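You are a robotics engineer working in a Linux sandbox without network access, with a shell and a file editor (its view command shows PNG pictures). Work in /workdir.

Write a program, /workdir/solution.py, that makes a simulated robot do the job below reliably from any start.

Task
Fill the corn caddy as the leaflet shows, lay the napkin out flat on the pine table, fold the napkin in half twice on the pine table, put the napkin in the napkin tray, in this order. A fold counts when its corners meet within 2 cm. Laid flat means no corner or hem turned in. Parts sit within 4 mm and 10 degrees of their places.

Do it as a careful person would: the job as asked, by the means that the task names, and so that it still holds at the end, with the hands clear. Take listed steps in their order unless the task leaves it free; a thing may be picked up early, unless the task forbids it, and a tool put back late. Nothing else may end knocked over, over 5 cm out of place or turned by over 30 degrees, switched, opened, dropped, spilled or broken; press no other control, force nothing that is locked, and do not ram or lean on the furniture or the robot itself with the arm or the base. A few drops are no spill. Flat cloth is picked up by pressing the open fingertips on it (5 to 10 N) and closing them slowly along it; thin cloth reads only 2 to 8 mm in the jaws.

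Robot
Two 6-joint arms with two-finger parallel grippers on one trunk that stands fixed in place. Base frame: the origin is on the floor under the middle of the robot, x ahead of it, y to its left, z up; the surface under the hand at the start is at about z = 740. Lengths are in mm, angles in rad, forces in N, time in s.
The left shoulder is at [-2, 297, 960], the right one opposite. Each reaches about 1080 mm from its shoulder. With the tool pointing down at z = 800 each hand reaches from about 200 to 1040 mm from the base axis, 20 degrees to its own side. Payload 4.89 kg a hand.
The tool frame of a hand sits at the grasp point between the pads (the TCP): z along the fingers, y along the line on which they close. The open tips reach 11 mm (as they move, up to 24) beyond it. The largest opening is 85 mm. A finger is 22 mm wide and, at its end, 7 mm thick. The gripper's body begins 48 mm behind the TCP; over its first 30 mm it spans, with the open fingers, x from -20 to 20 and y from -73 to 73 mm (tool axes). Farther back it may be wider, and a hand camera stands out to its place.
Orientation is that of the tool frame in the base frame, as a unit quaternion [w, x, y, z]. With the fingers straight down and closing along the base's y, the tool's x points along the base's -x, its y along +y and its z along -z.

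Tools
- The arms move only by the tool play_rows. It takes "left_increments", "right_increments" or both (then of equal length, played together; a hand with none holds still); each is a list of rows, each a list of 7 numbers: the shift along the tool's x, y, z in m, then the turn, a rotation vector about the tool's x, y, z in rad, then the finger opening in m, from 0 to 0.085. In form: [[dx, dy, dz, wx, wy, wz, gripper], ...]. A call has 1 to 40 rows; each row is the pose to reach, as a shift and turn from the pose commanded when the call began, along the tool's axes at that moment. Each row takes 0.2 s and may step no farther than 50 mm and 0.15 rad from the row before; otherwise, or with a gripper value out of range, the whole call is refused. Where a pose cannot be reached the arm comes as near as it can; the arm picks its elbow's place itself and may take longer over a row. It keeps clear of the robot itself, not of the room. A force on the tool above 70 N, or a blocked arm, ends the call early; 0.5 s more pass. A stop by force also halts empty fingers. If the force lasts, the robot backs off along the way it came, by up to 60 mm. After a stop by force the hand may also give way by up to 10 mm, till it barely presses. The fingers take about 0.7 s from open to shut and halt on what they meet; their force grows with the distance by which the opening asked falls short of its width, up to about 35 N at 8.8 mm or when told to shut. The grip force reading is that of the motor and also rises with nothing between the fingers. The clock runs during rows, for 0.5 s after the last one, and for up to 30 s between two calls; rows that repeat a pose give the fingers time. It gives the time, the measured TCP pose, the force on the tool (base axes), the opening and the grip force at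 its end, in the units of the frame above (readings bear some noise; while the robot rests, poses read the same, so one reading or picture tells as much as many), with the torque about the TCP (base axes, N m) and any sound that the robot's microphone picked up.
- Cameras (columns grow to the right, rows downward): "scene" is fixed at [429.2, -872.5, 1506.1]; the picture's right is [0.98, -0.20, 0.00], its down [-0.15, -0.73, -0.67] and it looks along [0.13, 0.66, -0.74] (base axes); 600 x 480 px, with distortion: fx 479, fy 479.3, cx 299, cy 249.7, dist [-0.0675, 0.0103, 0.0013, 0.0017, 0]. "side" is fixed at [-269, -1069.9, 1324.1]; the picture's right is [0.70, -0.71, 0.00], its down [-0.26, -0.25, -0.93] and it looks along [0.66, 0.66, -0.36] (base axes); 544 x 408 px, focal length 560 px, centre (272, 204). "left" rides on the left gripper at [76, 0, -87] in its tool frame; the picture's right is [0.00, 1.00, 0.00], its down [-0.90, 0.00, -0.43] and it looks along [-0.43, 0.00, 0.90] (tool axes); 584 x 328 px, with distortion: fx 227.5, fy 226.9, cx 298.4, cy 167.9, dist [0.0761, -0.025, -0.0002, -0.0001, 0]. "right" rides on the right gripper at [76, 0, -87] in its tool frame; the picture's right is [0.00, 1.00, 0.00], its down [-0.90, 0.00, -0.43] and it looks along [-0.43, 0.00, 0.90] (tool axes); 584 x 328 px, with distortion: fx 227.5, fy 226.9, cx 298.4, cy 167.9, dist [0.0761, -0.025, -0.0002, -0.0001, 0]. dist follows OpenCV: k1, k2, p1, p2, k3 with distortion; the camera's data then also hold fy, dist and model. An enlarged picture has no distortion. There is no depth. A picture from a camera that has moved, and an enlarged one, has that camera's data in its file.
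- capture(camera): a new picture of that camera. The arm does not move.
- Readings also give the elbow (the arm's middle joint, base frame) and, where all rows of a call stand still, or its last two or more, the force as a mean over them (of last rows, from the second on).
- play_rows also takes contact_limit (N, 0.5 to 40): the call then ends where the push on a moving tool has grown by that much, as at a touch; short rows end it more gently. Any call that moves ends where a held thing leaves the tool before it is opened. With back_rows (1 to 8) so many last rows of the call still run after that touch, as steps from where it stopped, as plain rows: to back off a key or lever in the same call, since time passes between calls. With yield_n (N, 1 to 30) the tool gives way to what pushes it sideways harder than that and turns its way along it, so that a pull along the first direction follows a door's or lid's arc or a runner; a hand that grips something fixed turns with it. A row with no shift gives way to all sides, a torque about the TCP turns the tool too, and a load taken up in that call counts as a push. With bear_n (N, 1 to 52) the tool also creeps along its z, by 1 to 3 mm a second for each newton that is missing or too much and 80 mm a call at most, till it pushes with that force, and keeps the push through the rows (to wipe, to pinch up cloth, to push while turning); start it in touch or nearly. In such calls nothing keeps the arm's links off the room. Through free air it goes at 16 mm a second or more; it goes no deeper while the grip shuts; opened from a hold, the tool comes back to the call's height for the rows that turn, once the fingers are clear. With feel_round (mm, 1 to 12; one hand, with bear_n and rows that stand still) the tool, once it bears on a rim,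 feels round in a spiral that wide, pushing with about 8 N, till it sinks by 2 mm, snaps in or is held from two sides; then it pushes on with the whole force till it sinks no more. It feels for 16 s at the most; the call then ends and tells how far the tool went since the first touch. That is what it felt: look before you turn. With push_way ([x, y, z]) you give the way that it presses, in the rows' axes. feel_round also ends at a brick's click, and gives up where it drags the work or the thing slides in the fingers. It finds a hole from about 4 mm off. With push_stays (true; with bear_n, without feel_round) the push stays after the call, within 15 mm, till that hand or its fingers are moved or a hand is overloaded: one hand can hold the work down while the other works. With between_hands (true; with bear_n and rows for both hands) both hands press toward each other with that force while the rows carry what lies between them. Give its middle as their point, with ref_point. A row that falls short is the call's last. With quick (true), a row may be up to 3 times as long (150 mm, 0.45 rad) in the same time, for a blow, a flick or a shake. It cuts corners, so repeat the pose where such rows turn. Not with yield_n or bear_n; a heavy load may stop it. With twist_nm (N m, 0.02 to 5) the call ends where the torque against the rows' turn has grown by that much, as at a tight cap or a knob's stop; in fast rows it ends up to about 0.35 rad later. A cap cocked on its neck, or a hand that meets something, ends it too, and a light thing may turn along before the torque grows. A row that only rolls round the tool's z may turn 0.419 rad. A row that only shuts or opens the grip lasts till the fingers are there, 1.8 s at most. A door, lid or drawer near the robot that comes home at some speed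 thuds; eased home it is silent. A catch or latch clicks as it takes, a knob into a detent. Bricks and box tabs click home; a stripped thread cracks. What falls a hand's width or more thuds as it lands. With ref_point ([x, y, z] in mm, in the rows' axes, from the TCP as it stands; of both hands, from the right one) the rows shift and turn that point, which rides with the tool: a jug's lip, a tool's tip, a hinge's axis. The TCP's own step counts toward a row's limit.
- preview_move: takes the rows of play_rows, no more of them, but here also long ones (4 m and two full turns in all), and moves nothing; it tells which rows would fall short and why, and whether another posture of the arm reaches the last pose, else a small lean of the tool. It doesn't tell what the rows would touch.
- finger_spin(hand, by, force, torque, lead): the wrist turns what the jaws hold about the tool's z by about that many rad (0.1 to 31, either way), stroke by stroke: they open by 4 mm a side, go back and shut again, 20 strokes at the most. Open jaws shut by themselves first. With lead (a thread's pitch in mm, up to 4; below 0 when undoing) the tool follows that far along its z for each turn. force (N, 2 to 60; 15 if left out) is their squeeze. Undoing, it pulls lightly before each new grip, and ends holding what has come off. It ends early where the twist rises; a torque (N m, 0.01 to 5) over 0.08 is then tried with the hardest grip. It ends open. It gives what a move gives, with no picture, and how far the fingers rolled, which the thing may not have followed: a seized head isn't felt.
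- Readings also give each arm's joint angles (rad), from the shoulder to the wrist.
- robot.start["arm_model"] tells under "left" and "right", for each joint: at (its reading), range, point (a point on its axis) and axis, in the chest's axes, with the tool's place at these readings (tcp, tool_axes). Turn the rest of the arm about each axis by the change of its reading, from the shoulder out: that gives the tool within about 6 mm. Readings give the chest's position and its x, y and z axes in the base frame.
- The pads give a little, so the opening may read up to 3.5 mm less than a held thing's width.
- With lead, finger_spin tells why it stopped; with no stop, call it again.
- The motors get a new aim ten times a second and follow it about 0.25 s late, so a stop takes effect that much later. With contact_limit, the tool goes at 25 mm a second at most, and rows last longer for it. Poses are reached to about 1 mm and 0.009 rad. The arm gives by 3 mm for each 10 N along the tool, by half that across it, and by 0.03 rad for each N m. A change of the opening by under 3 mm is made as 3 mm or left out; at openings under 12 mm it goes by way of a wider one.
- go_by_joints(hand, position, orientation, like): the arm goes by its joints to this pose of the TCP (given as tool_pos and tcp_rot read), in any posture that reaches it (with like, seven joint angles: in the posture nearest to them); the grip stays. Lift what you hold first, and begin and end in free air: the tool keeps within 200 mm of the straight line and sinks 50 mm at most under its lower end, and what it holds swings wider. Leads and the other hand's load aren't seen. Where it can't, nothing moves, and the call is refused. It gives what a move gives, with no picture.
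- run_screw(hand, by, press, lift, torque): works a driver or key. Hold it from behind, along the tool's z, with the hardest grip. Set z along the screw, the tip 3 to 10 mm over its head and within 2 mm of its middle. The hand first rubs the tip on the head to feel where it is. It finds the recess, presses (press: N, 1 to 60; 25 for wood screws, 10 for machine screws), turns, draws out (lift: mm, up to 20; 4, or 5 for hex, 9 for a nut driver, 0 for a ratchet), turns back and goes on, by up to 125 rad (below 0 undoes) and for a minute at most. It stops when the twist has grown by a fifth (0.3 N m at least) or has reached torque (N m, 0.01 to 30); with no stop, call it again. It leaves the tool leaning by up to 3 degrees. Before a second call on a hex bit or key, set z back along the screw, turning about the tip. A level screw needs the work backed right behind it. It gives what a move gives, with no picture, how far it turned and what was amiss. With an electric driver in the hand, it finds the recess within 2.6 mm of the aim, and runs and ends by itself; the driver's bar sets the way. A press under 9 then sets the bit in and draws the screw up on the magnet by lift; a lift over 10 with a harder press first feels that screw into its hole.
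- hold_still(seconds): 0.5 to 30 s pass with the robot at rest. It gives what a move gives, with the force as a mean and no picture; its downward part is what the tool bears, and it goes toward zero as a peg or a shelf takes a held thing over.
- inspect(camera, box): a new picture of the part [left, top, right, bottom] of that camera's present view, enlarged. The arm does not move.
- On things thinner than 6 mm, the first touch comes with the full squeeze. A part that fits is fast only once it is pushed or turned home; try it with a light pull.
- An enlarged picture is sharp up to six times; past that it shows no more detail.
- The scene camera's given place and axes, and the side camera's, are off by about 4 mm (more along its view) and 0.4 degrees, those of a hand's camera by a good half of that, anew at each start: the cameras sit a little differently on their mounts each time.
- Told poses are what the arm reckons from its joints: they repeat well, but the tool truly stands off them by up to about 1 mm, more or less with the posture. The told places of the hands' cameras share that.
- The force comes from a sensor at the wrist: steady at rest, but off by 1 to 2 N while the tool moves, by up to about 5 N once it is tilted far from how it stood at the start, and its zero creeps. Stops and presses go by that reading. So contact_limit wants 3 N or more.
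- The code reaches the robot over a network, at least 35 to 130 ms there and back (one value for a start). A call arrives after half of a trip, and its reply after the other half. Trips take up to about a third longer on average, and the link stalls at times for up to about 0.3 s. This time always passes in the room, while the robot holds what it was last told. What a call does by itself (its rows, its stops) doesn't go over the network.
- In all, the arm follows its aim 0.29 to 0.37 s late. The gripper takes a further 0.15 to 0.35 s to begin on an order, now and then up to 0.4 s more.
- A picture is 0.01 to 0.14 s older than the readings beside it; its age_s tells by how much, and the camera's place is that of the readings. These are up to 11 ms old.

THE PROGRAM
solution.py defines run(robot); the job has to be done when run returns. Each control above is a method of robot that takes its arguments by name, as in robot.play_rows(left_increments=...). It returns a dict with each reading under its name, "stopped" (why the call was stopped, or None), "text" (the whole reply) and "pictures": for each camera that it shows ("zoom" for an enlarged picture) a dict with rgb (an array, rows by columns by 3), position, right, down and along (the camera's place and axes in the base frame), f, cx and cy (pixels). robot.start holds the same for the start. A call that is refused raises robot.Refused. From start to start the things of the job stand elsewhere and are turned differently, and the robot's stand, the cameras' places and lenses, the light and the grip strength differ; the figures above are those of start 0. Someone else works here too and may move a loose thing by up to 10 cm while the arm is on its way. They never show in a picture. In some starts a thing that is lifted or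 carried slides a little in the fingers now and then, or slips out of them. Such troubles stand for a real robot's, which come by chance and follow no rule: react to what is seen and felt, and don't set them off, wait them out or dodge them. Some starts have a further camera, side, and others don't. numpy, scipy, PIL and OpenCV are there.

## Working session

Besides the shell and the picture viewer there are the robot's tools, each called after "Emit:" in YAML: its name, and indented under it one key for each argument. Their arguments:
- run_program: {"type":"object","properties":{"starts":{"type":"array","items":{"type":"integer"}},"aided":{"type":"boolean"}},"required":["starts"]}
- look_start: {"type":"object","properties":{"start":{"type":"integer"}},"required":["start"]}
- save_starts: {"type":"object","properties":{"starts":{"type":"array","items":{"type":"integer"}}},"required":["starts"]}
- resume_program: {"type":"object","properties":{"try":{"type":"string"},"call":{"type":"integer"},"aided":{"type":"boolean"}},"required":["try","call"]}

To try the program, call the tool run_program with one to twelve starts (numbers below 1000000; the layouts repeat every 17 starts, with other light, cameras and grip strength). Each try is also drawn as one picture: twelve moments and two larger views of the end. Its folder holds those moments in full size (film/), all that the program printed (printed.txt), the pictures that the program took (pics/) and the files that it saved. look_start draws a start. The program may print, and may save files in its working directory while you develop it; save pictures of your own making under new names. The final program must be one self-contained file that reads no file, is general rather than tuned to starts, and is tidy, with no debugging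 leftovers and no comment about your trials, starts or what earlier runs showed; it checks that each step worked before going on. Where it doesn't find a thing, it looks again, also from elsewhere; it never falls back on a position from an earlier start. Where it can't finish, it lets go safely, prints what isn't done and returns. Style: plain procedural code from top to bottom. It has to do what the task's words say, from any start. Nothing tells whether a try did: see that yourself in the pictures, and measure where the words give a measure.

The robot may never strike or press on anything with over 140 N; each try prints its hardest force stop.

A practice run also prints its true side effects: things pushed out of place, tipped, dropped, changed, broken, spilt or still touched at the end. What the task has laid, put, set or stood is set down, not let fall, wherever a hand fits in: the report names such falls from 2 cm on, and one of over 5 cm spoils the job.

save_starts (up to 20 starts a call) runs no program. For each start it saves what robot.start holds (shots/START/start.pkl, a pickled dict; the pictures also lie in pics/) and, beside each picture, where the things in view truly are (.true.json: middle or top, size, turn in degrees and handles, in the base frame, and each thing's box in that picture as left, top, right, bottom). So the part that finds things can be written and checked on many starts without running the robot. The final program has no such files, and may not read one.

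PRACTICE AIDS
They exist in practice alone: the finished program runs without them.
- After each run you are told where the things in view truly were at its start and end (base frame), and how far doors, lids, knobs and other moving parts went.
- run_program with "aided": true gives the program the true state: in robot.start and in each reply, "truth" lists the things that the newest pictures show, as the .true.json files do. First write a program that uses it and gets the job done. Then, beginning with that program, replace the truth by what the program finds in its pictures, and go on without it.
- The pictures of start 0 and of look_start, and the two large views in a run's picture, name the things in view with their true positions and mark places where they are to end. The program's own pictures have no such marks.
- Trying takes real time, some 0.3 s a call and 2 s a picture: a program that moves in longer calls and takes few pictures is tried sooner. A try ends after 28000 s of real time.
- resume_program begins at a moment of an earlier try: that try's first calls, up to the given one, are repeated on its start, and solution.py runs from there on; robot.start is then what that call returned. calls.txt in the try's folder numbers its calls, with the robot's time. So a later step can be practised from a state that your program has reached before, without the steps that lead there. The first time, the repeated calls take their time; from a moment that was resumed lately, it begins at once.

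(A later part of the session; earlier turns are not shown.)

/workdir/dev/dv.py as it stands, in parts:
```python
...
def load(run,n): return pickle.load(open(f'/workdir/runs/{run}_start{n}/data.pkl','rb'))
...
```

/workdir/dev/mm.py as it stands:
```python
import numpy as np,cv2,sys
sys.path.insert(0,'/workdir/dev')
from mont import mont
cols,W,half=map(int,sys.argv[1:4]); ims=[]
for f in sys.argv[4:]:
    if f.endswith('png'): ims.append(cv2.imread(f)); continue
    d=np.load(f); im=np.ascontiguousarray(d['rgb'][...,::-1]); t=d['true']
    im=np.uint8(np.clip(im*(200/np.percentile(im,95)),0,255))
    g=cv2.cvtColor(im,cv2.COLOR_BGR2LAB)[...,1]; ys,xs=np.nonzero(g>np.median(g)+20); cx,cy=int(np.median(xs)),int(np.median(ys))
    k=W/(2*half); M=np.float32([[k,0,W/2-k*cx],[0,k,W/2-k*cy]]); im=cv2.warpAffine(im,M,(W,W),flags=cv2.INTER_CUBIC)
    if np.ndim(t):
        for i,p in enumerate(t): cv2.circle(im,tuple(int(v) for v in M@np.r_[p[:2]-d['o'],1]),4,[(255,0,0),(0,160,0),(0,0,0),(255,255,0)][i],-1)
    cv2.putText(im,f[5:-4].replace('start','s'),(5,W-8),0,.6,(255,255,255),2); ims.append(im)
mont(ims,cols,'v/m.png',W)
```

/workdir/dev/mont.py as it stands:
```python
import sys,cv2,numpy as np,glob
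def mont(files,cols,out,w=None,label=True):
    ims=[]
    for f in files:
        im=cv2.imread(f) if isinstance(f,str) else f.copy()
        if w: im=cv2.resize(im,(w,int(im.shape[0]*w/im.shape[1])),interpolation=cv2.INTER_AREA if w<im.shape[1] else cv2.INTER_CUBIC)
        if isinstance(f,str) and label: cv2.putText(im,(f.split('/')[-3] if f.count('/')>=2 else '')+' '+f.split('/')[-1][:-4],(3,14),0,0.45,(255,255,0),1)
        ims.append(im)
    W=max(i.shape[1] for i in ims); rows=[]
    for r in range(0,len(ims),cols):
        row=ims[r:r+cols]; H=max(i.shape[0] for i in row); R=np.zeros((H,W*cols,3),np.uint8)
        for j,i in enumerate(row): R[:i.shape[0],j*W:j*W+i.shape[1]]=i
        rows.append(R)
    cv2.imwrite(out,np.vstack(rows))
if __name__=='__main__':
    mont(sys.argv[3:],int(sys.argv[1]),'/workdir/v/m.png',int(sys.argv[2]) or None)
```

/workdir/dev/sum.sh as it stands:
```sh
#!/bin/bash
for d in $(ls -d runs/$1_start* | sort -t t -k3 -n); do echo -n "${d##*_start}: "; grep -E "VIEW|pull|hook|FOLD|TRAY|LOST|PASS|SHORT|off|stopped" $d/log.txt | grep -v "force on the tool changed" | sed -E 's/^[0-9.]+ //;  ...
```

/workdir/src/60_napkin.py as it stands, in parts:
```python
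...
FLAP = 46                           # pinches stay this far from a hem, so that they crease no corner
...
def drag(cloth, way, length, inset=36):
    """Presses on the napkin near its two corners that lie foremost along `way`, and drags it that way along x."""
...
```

View /workdir/v/m1.png

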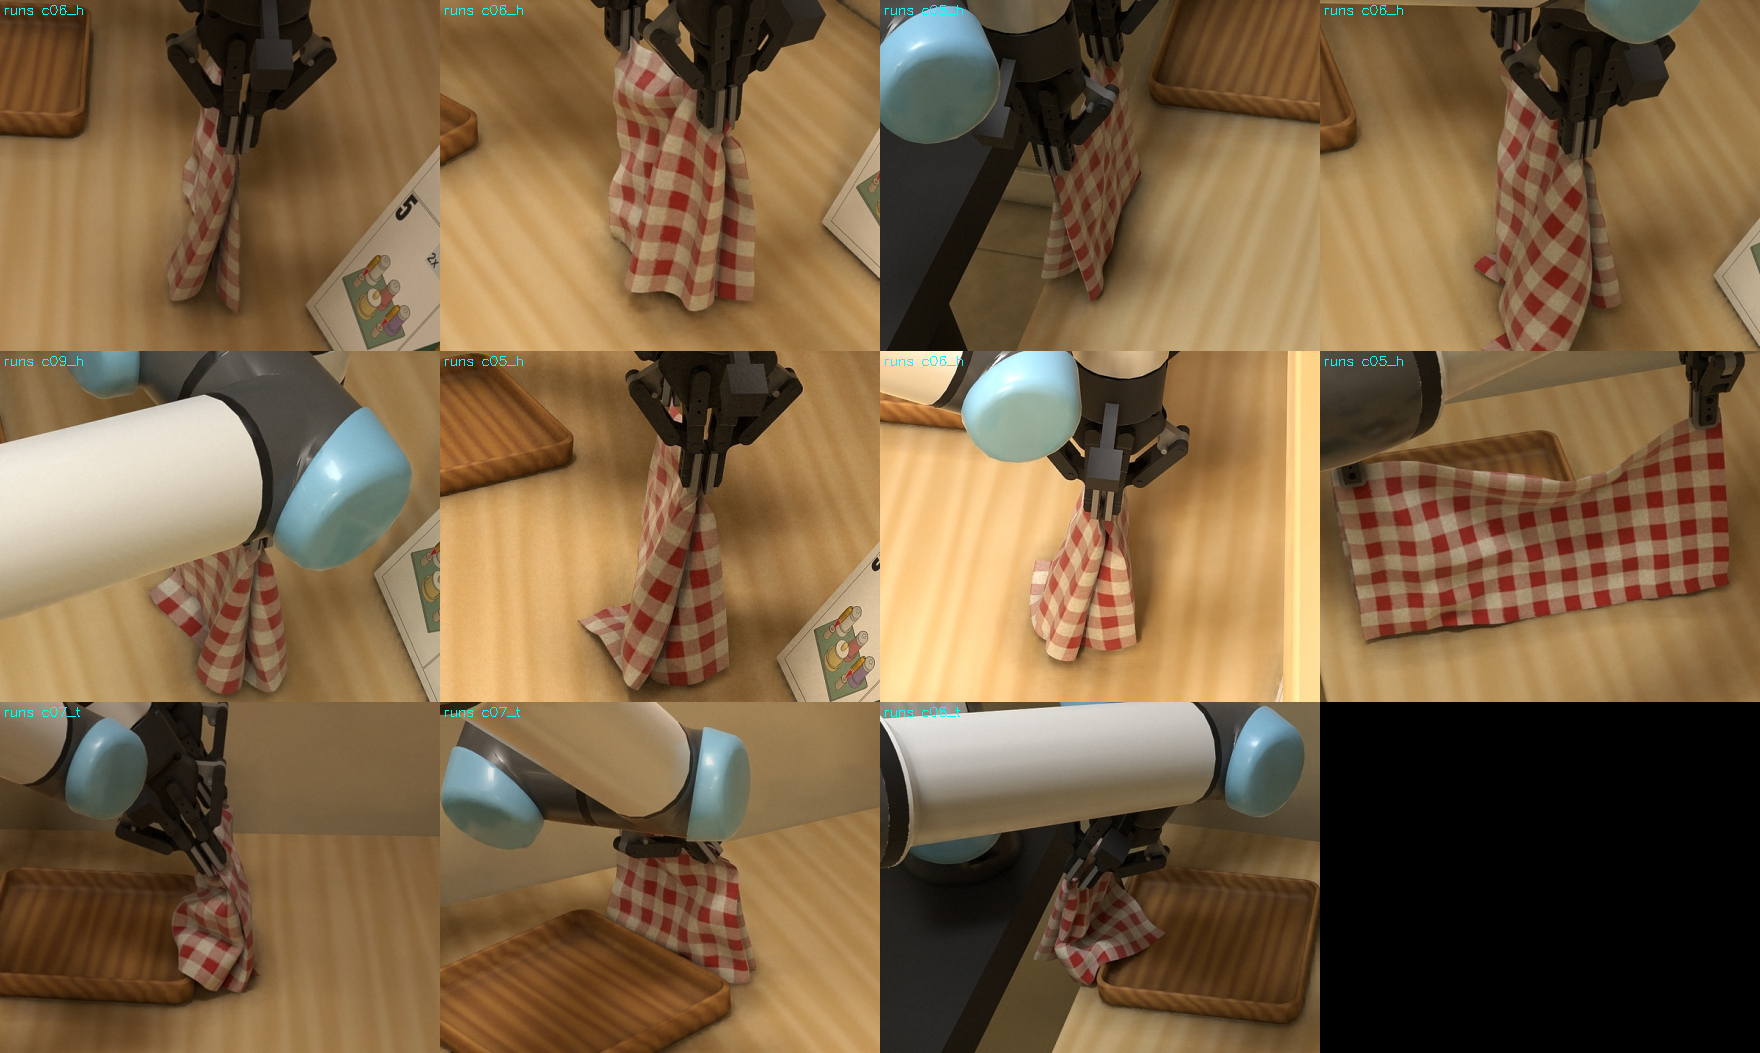

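View /workdir/v/m2.png

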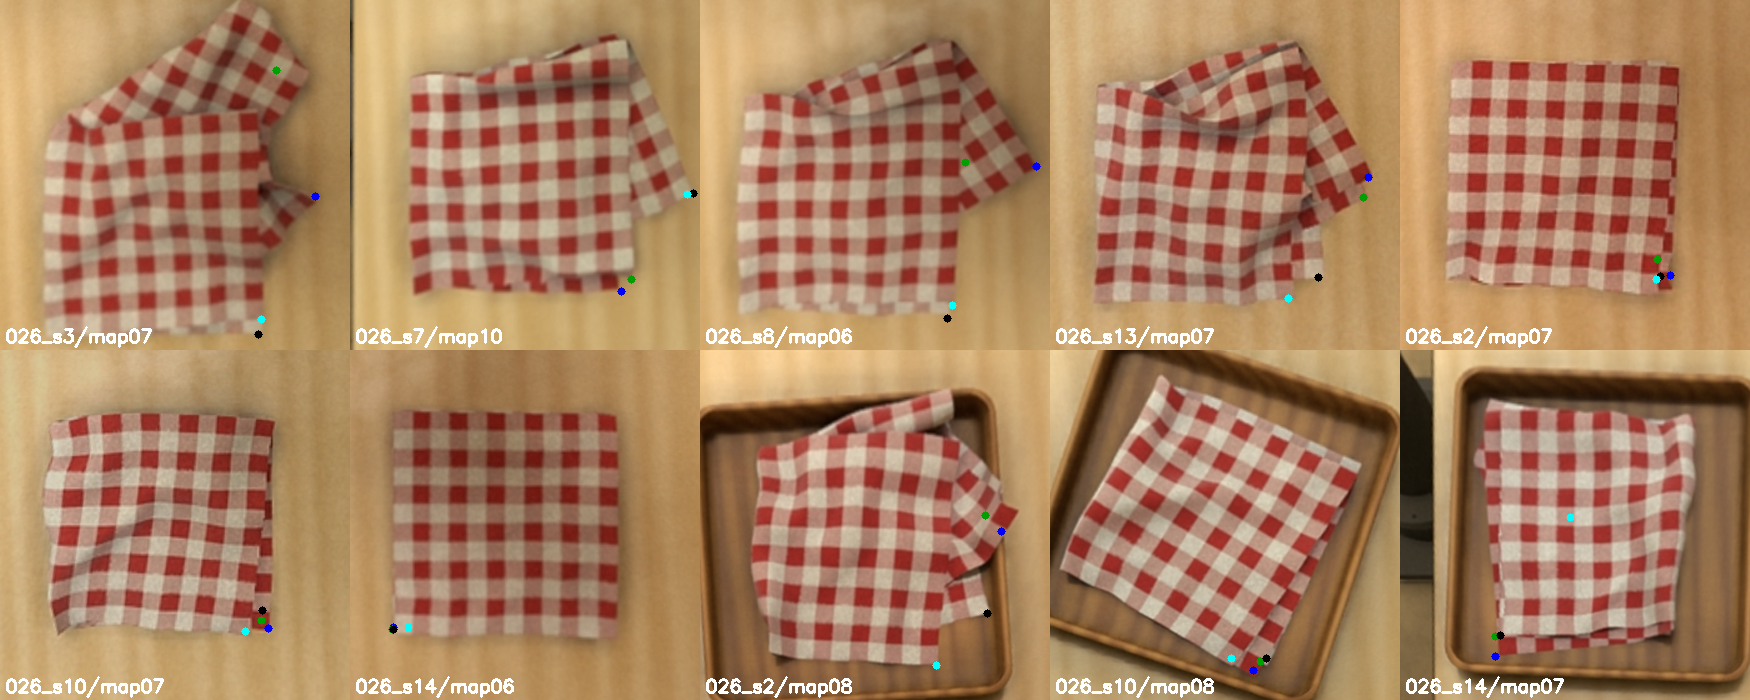

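```bash
cd /workdir
python3 - <<'EOF'
import numpy as np,glob
for f in sorted(glob.glob('runs/0[12][0567]_start*/map*.npz')):
    d=np.load(f); t=d['true']
    if not (.48<=float(d['open'])<=.52) or not np.ndim(t): continue
    t=t[np.argsort(t[:,0])]
    if t[2,0]-t[1,0]<300 or np.ptp(t[:,1])>60: continue
    print(f[5:-4],[( (t[k+1]-t[k]).round(0).astype(int).tolist(), int(t[k,2]-740)) for k in (0,2)])
EOF
grep -n "" runs/026_start14/calls.txt | sed -n 24,40p | cut -c1-100; grep -E "VIEW 5|FOLD2" runs/026_start14/log.txt | cut -c1-200;  grep -E "VIEW 5|FOLD2" runs/026_start8/log.txt | cut -c1-200; grep -n inspect runs/026_start8/calls.txt | tr '\n' ' '
```

```text
010_start0/map09 [([6, 1, 0], 1), ([17, 8, 5], 3)]
010_start11/map05 [([3, -1, -1], 12), ([4, -4, -1], 2)]
010_start12/map08 [([7, 5, 4], 4), ([4, 6, 1], 1)]
010_start2/map07 [([22, -12, -5], 5), ([0, 2, 0], 1)]
010_start6/map11 [([14, 16, 3], 10), ([4, 3, -1], 7)]
010_start7/map07 [([9, -7, 0], 1), ([7, 0, -1], 2)]
010_start8/map06 [([1, -3, -5], 6), ([7, -1, -1], 3)]
015_start11/map01 [([2, -1, -1], 13), ([3, -4, -1], 2)]
017_start0/map06 [([3, 5, 0], 1), ([3, -1, -1], 2)]
017_start13/map05 [([11, -18, -11], 12), ([6, -7, 0], 1)]
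017_start14/map05 [([2, -3, 0], 1), ([3, -1, 0], 1)]
017_start16/map06 [([6, -4, 7], 6), ([4, 7, 3], 1)]
017_start2/map06 [([1, -6, -2], 4), ([4, 9, 0], 1)]
020_start11/map01 [([3, -1, -1], 12), ([4, -4, -1], 2)]
025_start0/map06 [([3, 1, 0], 1), ([18, 11, -1], 2)]
025_start14/map05 [([1, 4, 7], 1), ([3, 3, 0], 1)]
026_start10/map06 [([6, -3, -2], 3), ([16, -5, 0], 2)]
026_start13/map06 [([2, -5, -1], 2), ([11, -6, -1], 2)]
026_start14/map05 [([2, -1, 0], 1), ([8, -3, 0], 1)]
026_start2/map06 [([17, -15, -13], 13), ([8, -3, 0], 1)]
026_start3/map06 [([2, -2, 0], 1), ([7, -3, -1], 2)]
026_start7/map09 [([3, -4, -3], 8), ([4, -8, 0], 1)]
026_start8/map05 [([1, -5, 0], 1), ([11, -3, 0], 1)]
24:24 61.7 s play_rows
25:25 61.8 s inspect
26:26 62.1 s capture
27:27 62.2 s inspect
28:28 62.3 s inspect
29:29 62.4 s inspect
30:30 62.5 s inspect
31:31 65.1 s play_rows
32:32 73.6 s play_rows
33:33 76.9 s play_rows
34:34 77.0 s inspect
35:35 79.8 s play_rows
36:36 82.7 s play_rows
37:37 84.9 s play_rows
38:38 85.0 s inspect
39:39 87.1 s play_rows
40:40 95.7 s play_rows
84.9 VIEW 5 share 0.51 open 0.51 miss None box [356, 177, 354, 171] gaps [359, 353, 2, 9, 361, 351] z [1, 1, 1, 1] real 701
84.9 FOLD2
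85.9 VIEW 5 share 0.50 open 0.49 miss None box [354, 174, 352, 167] gaps [358, 348, 5, 11, 359, 347] z [1, 1, 1, 1] real 735
85.9 FOLD2
5:5 4.1 s inspect 13:13 31.7 s inspect 20:20 54.4 s inspect 25:25 63.4 s inspect 27:27 63.8 s inspect 28:28 63.9 s inspect 29:29 64.0 s inspect 30:30 64.1 s inspect 34:34 78.2 s inspect 38:38 86.0 s inspect 43:43 105.0 s inspect 47:47 113.9 s inspect 
```

```bash
cd /workdir && R=runs/026_start; python3 dev/mm.py 3 600 190 ${R}3/map06.npz ${R}7/map09.npz ${R}8/map05.npz ${R}13/map06.npz ${R}10/map06.npz ${R}14/map05.npz
```

```text
(no output)
```

```bash
cd /workdir && ls && wc -l src/* dev/*.py
```

```text
build.sh
dev
pics
runs
shots
solution.py
src
start0
v
   209 src/10_base.py
   218 src/20_shapes.py
   230 src/30_finding.py
   172 src/35_survey.py
   342 src/40_caddy.py
   152 src/50_cloth.py
   314 src/60_napkin.py
    82 dev/base0.py
    38 dev/c1.py
     9 dev/c2.py
    14 dev/c3.py
    18 dev/caddytools.py
    37 dev/cam.py
   148 dev/cloth.py
    37 dev/devtools.py
    26 dev/dv.py
    16 dev/e1.py
    36 dev/e10.py
    30 dev/e11.py
   128 dev/e12.py
    37 dev/e13.py
    15 dev/e2.py
    64 dev/e3.py
    14 dev/e4.py
   102 dev/e5.py
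   179 dev/e6.py
   184 dev/e7.py
    43 dev/e8.py
    54 dev/e9.py
    40 dev/fitdev.py
    18 dev/flatview.py
    29 dev/kin.py
    18 dev/kv.py
    12 dev/maps.py
    14 dev/mm.py
    16 dev/mont.py
    17 dev/names.py
   158 dev/nap0.py
   279 dev/nap_v1.py
    18 dev/prim.py
    19 dev/t.py
     7 dev/t2.py
    13 dev/t3.py
    10 dev/t4.py
  3616 total
```

```bash
cd /workdir && cat src/10_base.py src/50_cloth.py
```

```text
"""Fills the corn caddy, then spreads the napkin, folds it twice and lays it in its tray.

Lengths are in mm and angles in degrees, in the base frame.
"""
import re
import time  #dev

import cv2
import numpy as np
from scipy import ndimage, optimize
from scipy.spatial.transform import Rotation

TABLE = 740.0                       # height of the table top
TIP = 24.0                          # shut fingertips reach this far beyond the TCP
HANDS = ('left', 'right')
ARM_AXIS = {'left': np.array([60.0, 420.0]), 'right': np.array([60.0, -420.0])}
UP = np.array([0.0, 0.0, 1.0])

state = {}                          # the robot, its newest readings and what has been found


# ---------------------------------------------------------------- geometry

def unit(v):
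    return np.asarray(v, float) / (np.linalg.norm(v, axis=-1, keepdims=True) + 1e-12)


def dist(a, b):
    return np.linalg.norm(np.subtract(a, b), axis=-1)


def heading(v):
    return np.degrees(np.arctan2(v[1], v[0]))


def towards(angle):
    return np.array([np.cos(np.radians(angle)), np.sin(np.radians(angle))])


def left_of(u):
    return np.stack([-u[..., 1], u[..., 0]], -1)


def wrap(angle, period=360):
    return (angle + period / 2) % period - period / 2


def at_height(p, z):
    return np.array([p[0], p[1], z], float)


def turned(axis, angle):
    return Rotation.from_rotvec(unit(axis) * np.radians(angle)).as_matrix()


def down(yaw, tilt=0):
    """The tool pointing down with its camera on the side opposite `yaw`; `tilt` swings the fingers towards `yaw`."""
    return turned(UP, yaw) @ np.diag([-1.0, 1.0, -1.0]) @ turned([0, 1, 0], -tilt)


# ---------------------------------------------------------------- moving

def act(name, **args):
    reply = getattr(state['robot'], name)(**args)
    if 'left_tool_pos' in reply:
        state['now'] = reply
    if 'truth' in reply: state['truth'] = reply['truth']  #dev
    if reply.get('stopped'): log('stopped', name, reply['stopped'][:90])  #dev
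    return reply


def pose(hand):
    w, x, y, z = state['now'][hand + '_tcp_rot']
    return np.array(state['now'][hand + '_tool_pos'], float), Rotation.from_quat([x, y, z, w]).as_matrix()


def width(hand):
    return state['now'][hand + '_width']


def track_of(legs, step, turn):
    """Cuts legs into rows. A leg maps a hand to (place, axes, opening), None for unchanged; 'rows' is its least length."""
    hands = [h for h in HANDS if any(h in leg for leg in legs)]
    last = {h: (*pose(h), state['opening'][h]) for h in hands}
    track = []
    for leg in legs:
        goal, spin, rows = {}, {}, leg.get('rows', 1)
        for h in hands:
            asked = (*leg.get(h, ()), None, None, None)
            goal[h] = [old if new is None else np.array(new, float) for old, new in zip(last[h], asked)]
            spin[h] = Rotation.from_matrix(last[h][1].T @ goal[h][1]).as_rotvec()
            rows = max(rows, int(np.ceil(max(dist(goal[h][0], last[h][0]) / step, np.linalg.norm(spin[h]) / turn))))
        for f in np.arange(1, rows + 1) / rows:
            track.append({h: (last[h][0] + (goal[h][0] - last[h][0]) * f,
                              last[h][1] @ Rotation.from_rotvec(spin[h] * f).as_matrix(),
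                              last[h][2] + (goal[h][2] - last[h][2]) * f) for h in hands})
        last = goal
    return track


def increments(track):
    rows = {}
    for h in track[0]:
        p, R = pose(h)
        rows[h + '_increments'] = [[*(R.T @ (row[h][0] - p) / 1000).tolist(),
                                    *Rotation.from_matrix(R.T @ row[h][1]).as_rotvec().tolist(),
                                    float(np.clip(row[h][2], 0, 85)) / 1000] for row in track]
    return rows


def glide(legs, step=45, turn=0.135, carrying=False, **options):
    """Plays the legs and tells whether they ran to their end. Only a hand that is carrying stops for a lost hold."""
    track = track_of(legs, step, turn)
    while track:
        far = any(dist(track[0][h][0], pose(h)[0]) > 1.08 * step or
                  Rotation.from_matrix(pose(h)[1].T @ track[0][h][1]).magnitude() > 1.08 * turn for h in track[0])
        if far:
            track = track_of([track[0]], step, turn) + track[1:]
        part = track[:40]
        stopped = act('play_rows', **increments(part), **options)['stopped']
        row = re.search(r'row (\d+)', stopped or '')
        done = min(int(row.group(1)), len(part)) if row else len(part)
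        for h, (_, _, opening) in part[done - 1].items():
            state['opening'][h] = float(opening)
        if stopped and (carrying or 'left the tool' not in stopped):
            return False
        track = track[done - bool(stopped and done > 1):]
    return True


def playable(legs):
    reply = act('preview_move', **increments(track_of(legs, 4000, 7)))
    return not any(reply.get(hand + ' hand would fall short') for hand in HANDS)


def hurry(legs, **options):
    return glide(legs, step=100, turn=0.3, quick=True, **options)


# ---------------------------------------------------------------- pictures

def capture(camera):
    return act('capture', camera=camera)['pictures'][camera]


def enlarge(camera, box):
    return act('inspect', camera=camera, box=[int(round(b)) for b in box])['pictures']['zoom']


def lens(pic):
    K = np.array([[pic['f'], 0, pic['cx']], [0, pic.get('fy', pic['f']), pic['cy']], [0, 0, 1.0]])
    return K, np.array(pic.get('dist', [0.0] * 5), float), np.array([pic['right'], pic['down'], pic['along']], float)


def project(pic, points):
    K, d, axes = lens(pic)
    c = (np.asarray(points, float) - pic['position']) @ axes.T
    z = np.maximum(c[..., 2], 1e-3)
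    x, y = c[..., 0] / z, c[..., 1] / z
    r2 = np.minimum(x * x + y * y, 3.0)
    k = 1 + d[0] * r2 + d[1] * r2 * r2
    u = x * k + 2 * d[2] * x * y + d[3] * (r2 + 2 * x * x)
    v = y * k + d[2] * (r2 + 2 * y * y) + 2 * d[3] * x * y
    return np.stack([K[0, 0] * u + K[0, 2], K[1, 1] * v + K[1, 2]], -1)


def rays(pic, pixels):
    K, d, axes = lens(pic)
    n = cv2.undistortPoints(np.asarray(pixels, float).reshape(-1, 1, 2), K, d).reshape(-1, 2)
    v = np.c_[n, np.ones(len(n))] @ axes
    return v / np.linalg.norm(v, axis=1, keepdims=True)


def on_plane(pic, pixels, z):
    v = rays(pic, pixels)
    return pic['position'] + v * ((z - pic['position'][2]) / v[:, 2])[:, None]


def top_map(pic, centre, half=300, z=TABLE + 2):
    """The picture redrawn from straight above at 1 mm a pixel, where it has data, and the place of its first pixel."""
    g = np.arange(-half, half, dtype=float)
    X, Y = np.meshgrid(centre[0] + g, centre[1] + g)
    px = project(pic, np.dstack([X, Y, np.full_like(X, z)])).astype(np.float32)
    h, w = pic['rgb'].shape[:2]
    seen = (px[..., 0] > 0) & (px[..., 0] < w - 1) & (px[..., 1] > 0) & (px[..., 1] < h - 1)
    return cv2.remap(pic['rgb'], px[..., 0], px[..., 1], cv2.INTER_LINEAR), seen, np.array(centre[:2], float) - half


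def disc(r):
    return cv2.getStructuringElement(cv2.MORPH_ELLIPSE, (2 * r + 1, 2 * r + 1))


def smooth(img, sigma):
    return cv2.GaussianBlur(np.float32(img), (0, 0), sigma)


def grow(mask, r):
    return cv2.distanceTransform(np.uint8(~(mask > 0)), cv2.DIST_L2, 5) <= r


def local_mean(img, where, sigma):
    if not where.any():
        return np.zeros_like(img)
    return (smooth(img * where, sigma) + 1e-3 * img[where].mean()) / (smooth(where, sigma) + 1e-3)


def sample(img, points):
    p = np.round(points).astype(int)
    return img[np.clip(p[..., 1], 0, img.shape[0] - 1), np.clip(p[..., 0], 0, img.shape[1] - 1)]


# ---------------------------------------------------------------- seeing the napkin

SIDE = 350.0                        # the napkin's side
CHECK = SIDE / 24                   # one square of its pattern


def cloth_map(rgb, seen):
    """Finds the red and white napkin in a top map: its mask, red squares, outline and the run of its weave."""
    L = np.log(smooth(rgb, 1.2) + 4)
    bg, rg = L[..., 2] - L[..., 1], L[..., 0] - L[..., 1]
    lit = seen & (L[..., 0] > np.percentile(L[..., 0][seen], 70) - 0.6)
    wood = lit & (bg < np.percentile(bg[lit], 45))
    tint = bg + 1.3 * rg
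    tint -= np.median(tint[wood])
    red = seen & (tint > 0.6) & (cv2.morphologyEx(tint, cv2.MORPH_TOPHAT, np.ones((25, 25))) > 0.5)
    peaks = red & (tint == cv2.dilate(tint, disc(7)))
    labels = cv2.connectedComponents(np.uint8(grow(red, 17)))[1]
    votes = np.bincount(labels[peaks], minlength=2)
    if votes.max() < 8:
        return None
    red &= labels == votes.argmax()
    level = np.median(tint[peaks & red])
    bright = L[..., 0] > local_mean(L[..., 0], red, 15) - 0.5
    sure = seen & grow(red, 24) & bright & (tint > 0.24 * level)
    sure = cv2.morphologyEx(np.uint8(sure), cv2.MORPH_OPEN, disc(2)) > 0
    inner = ndimage.binary_fill_holes(~grow(~grow(sure, 10), 11))
    bare = seen & ~grow(sure, 14) & (np.abs(tint) < 0.2) & bright
    hi, lo = local_mean(bg, sure & ~red, 14), local_mean(bg, bare, 14)
    pale = seen & grow(sure, 17) & bright & (bg > (hi + lo) / 2) & (bg > lo + 0.06)
    mask = ndimage.binary_fill_holes(pale | inner | (sure & (tint > 0.4 * level)))
    n, labels, stats, _ = cv2.connectedComponentsWithStats(cv2.morphologyEx(np.uint8(mask), cv2.MORPH_OPEN, disc(3)))
    if n < 2:
        return None
    mask = np.uint8(labels == 1 + stats[1:, 4].argmax())
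    inside = ~grow(mask == 0, 2)
    shade = np.exp(-rg)
    gy, gx = np.gradient(smooth((shade - local_mean(shade, inside, 15)) * inside, 3.5))
    saddle = (np.gradient(gx, axis=1) - np.gradient(gy, axis=0) + 2j * np.gradient(gx, axis=0)) * ~grow(mask == 0, 7)
    return {'mask': mask, 'red': (tint > 0.62 * level) & (mask > 0), 'outline': outline_of(mask),
            'weave': saddle * saddle / (np.abs(saddle) + 1e-9), 'share': mask.sum() / SIDE ** 2,
            'middle': np.array(ndimage.center_of_mass(mask))[::-1], 'cut': (grow(mask, 3) & ~seen).any()}


def outline_of(mask):
    """The outline at even steps of 2 mm, with the inside on its left."""
    P = max(cv2.findContours(mask, cv2.RETR_EXTERNAL, cv2.CHAIN_APPROX_NONE)[0], key=len)[:, 0].astype(float)
    if cv2.contourArea(P.astype(np.float32), True) < 0:
        P = P[::-1]
    P = ndimage.gaussian_filter1d(np.vstack([P, P[:1]]), 1.0, axis=0, mode='wrap')
    along = np.r_[0, np.cumsum(dist(P[1:], P[:-1]))]
    at = np.arange(0, along[-1], 2.0)
    return np.c_[np.interp(at, along, P[:, 0]), np.interp(at, along, P[:, 1])]


def hems(cloth):
    """Straight stretches of the outline that run with the weave, best first: (score, one end, other end, fit)."""
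    P = cloth['outline']
    along = np.roll(P, -6, 0) - np.roll(P, 6, 0)
    along /= np.linalg.norm(along, axis=1, keepdims=True) + 1e-9
    band = P[:, None] + np.arange(8, 24, 3)[None, :, None] * left_of(along)[:, None]
    weave = ndimage.gaussian_filter1d(sample(cloth['weave'], band).sum(1), 6, mode='wrap')
    skew = np.degrees(np.abs(np.angle(weave * np.exp(-4j * np.arctan2(along[:, 1], along[:, 0]))))) / 4
    good = np.clip((17 - skew) / 8, -1, 1)
    ends = {int(dist(P, v).argmin()) for v in cv2.approxPolyDP(P.astype(np.float32)[:, None], 3, True)[:, 0]}
    found = []
    for i in ends:
        for j in ends:
            length, run = dist(P[i], P[j]), np.arange(i, j + (j < i) * len(P) + 1) % len(P)
            if length < 120 or 2 * len(run) > min(1.13 * length, SIDE + 25):
                continue
            if (along[run[6:-6]] @ unit(P[j] - P[i])).min() > 0.72:
                fit = good[run[5:-5]].mean()
                found.append((2 * len(run) * fit, P[i], P[j], fit))
    return sorted(found, key=lambda hem: -hem[0])


def tips(cloth):
    """The pointed places of the outline and how pointed they are."""
    round_ = disc(35).astype(np.float32)
    sharp = 1 - sample(cv2.filter2D(np.float32(cloth['mask']), -1, round_ / round_.sum()), cloth['outline'])
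    peak = (sharp == ndimage.maximum_filter1d(sharp, 27, mode='wrap')) & (sharp > 0.55)
    return cloth['outline'][peak], sharp[peak]


def red_grid(cloth):
    """The red squares that hang together as one grid: their columns and rows, and their middles."""
    core = cv2.erode(np.uint8(cloth['red']), np.ones((3, 3)))
    _, _, stats, middles = cv2.connectedComponentsWithStats(core, connectivity=4)
    middles = middles[1:][(stats[1:, 4] > 12) & (stats[1:, 4] < 400)]
    if len(middles) < 9:
        return np.zeros((1, 2), int), np.zeros((1, 2))
    u = towards(np.degrees(np.angle(cloth['weave'].sum())) / 4) * 2 * CHECK
    first = int(dist(middles, middles.mean(0)).argmin())
    found, used, todo = {(0, 0): middles[first]}, {first}, [((0, 0), np.array([u, left_of(u)]))]
    for key, steps in todo:
        for axis, sign in ((0, 1), (0, -1), (1, 1), (1, -1)):
            beside = (key[0] + sign * (axis == 0), key[1] + sign * (axis == 1))
            off = dist(middles, found[key] + sign * steps[axis])
            k = int(off.argmin())
            if beside not in found and k not in used and off[k] <= 9:
                new = steps.copy()
                new[axis] = (steps[axis] + sign * (middles[k] - found[key])) / 2
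                found[beside] = middles[k]
                used.add(k)
                todo.append((beside, new))
    keys = np.array(list(found))
    return keys - keys.min(0), np.array(list(found.values()))


def on_cloth(known, seen, wanted):
    """Where the cloth's own points `wanted` lie, going by the nearby points `known` that are `seen`."""
    places = []
    for point in np.reshape(wanted, (-1, 2)):
        r = dist(known, point)
        weight = np.exp((r.min() - r) / 22)[:, None]
        places.append(np.linalg.lstsq(np.c_[np.ones(len(r)), known - point] * weight, seen * weight, rcond=None)[0][0])
    return np.array(places)


def flat_sheet(cloth):
    """For a napkin that shows all its squares: its rim side by side, how much is missing there, and its midlines."""
    keys, seen = red_grid(cloth)
    if len(keys) < 130 or (keys.max(0) != 11).any():
        return None
    depth = sample(cv2.distanceTransform(cloth['mask'], cv2.DIST_L2, 5), seen)
    first = [0.5 if np.median(depth[keys[:, k] == 0]) < np.median(depth[keys[:, k] == 11]) else 1.5 for k in (0, 1)]
    known = (2 * keys + first) * CHECK
    whole = ((known > CHECK) & (known < SIDE - CHECK)).all(1)
    s = np.linspace(0, SIDE, 25)
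    edge = np.vstack([np.c_[s, 0 * s], np.c_[0 * s + SIDE, s], np.c_[s[::-1], 0 * s + SIDE], np.c_[0 * s, s[::-1]]])
    rim = on_cloth(known[whole], seen[whole], edge).reshape(4, -1, 2)
    half, near, far = SIDE / 2, 15, SIDE - 15
    midlines = on_cloth(known[whole], seen[whole], [(near, half), (far, half), (half, near), (half, far)])
    return {'rim': rim, 'missing': sample(cv2.distanceTransform(1 - cloth['mask'], cv2.DIST_L2, 5), rim),
            'midlines': midlines.reshape(2, 2, 2)}


def box_of(cloth):
    """The corners of the four straight sides that fit the outline."""
    P = cloth['outline']
    box = cv2.boxPoints(cv2.minAreaRect(P.astype(np.float32))).astype(float)
    normals, offsets = [], []
    for a, b in zip(box, np.roll(box, -1, 0)):
        along, off = (P - a) @ unit(b - a), np.abs((P - a) @ left_of(unit(b - a)))
        side = P[(along > 15) & (along < dist(a, b) - 15) & (off < 35)]
        line = cv2.fitLine(np.float32(side if len(side) > 8 else [a, b]), cv2.DIST_HUBER, 0, 0.01, 0.01).ravel()
        normals.append(left_of(line[:2]))
        offsets.append(left_of(line[:2]) @ line[2:])
    return np.array([np.linalg.lstsq(np.array([normals[k - 1], normals[k]]), [offsets[k - 1], offsets[k]], rcond=None)[0]
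                     for k in range(4)])
```

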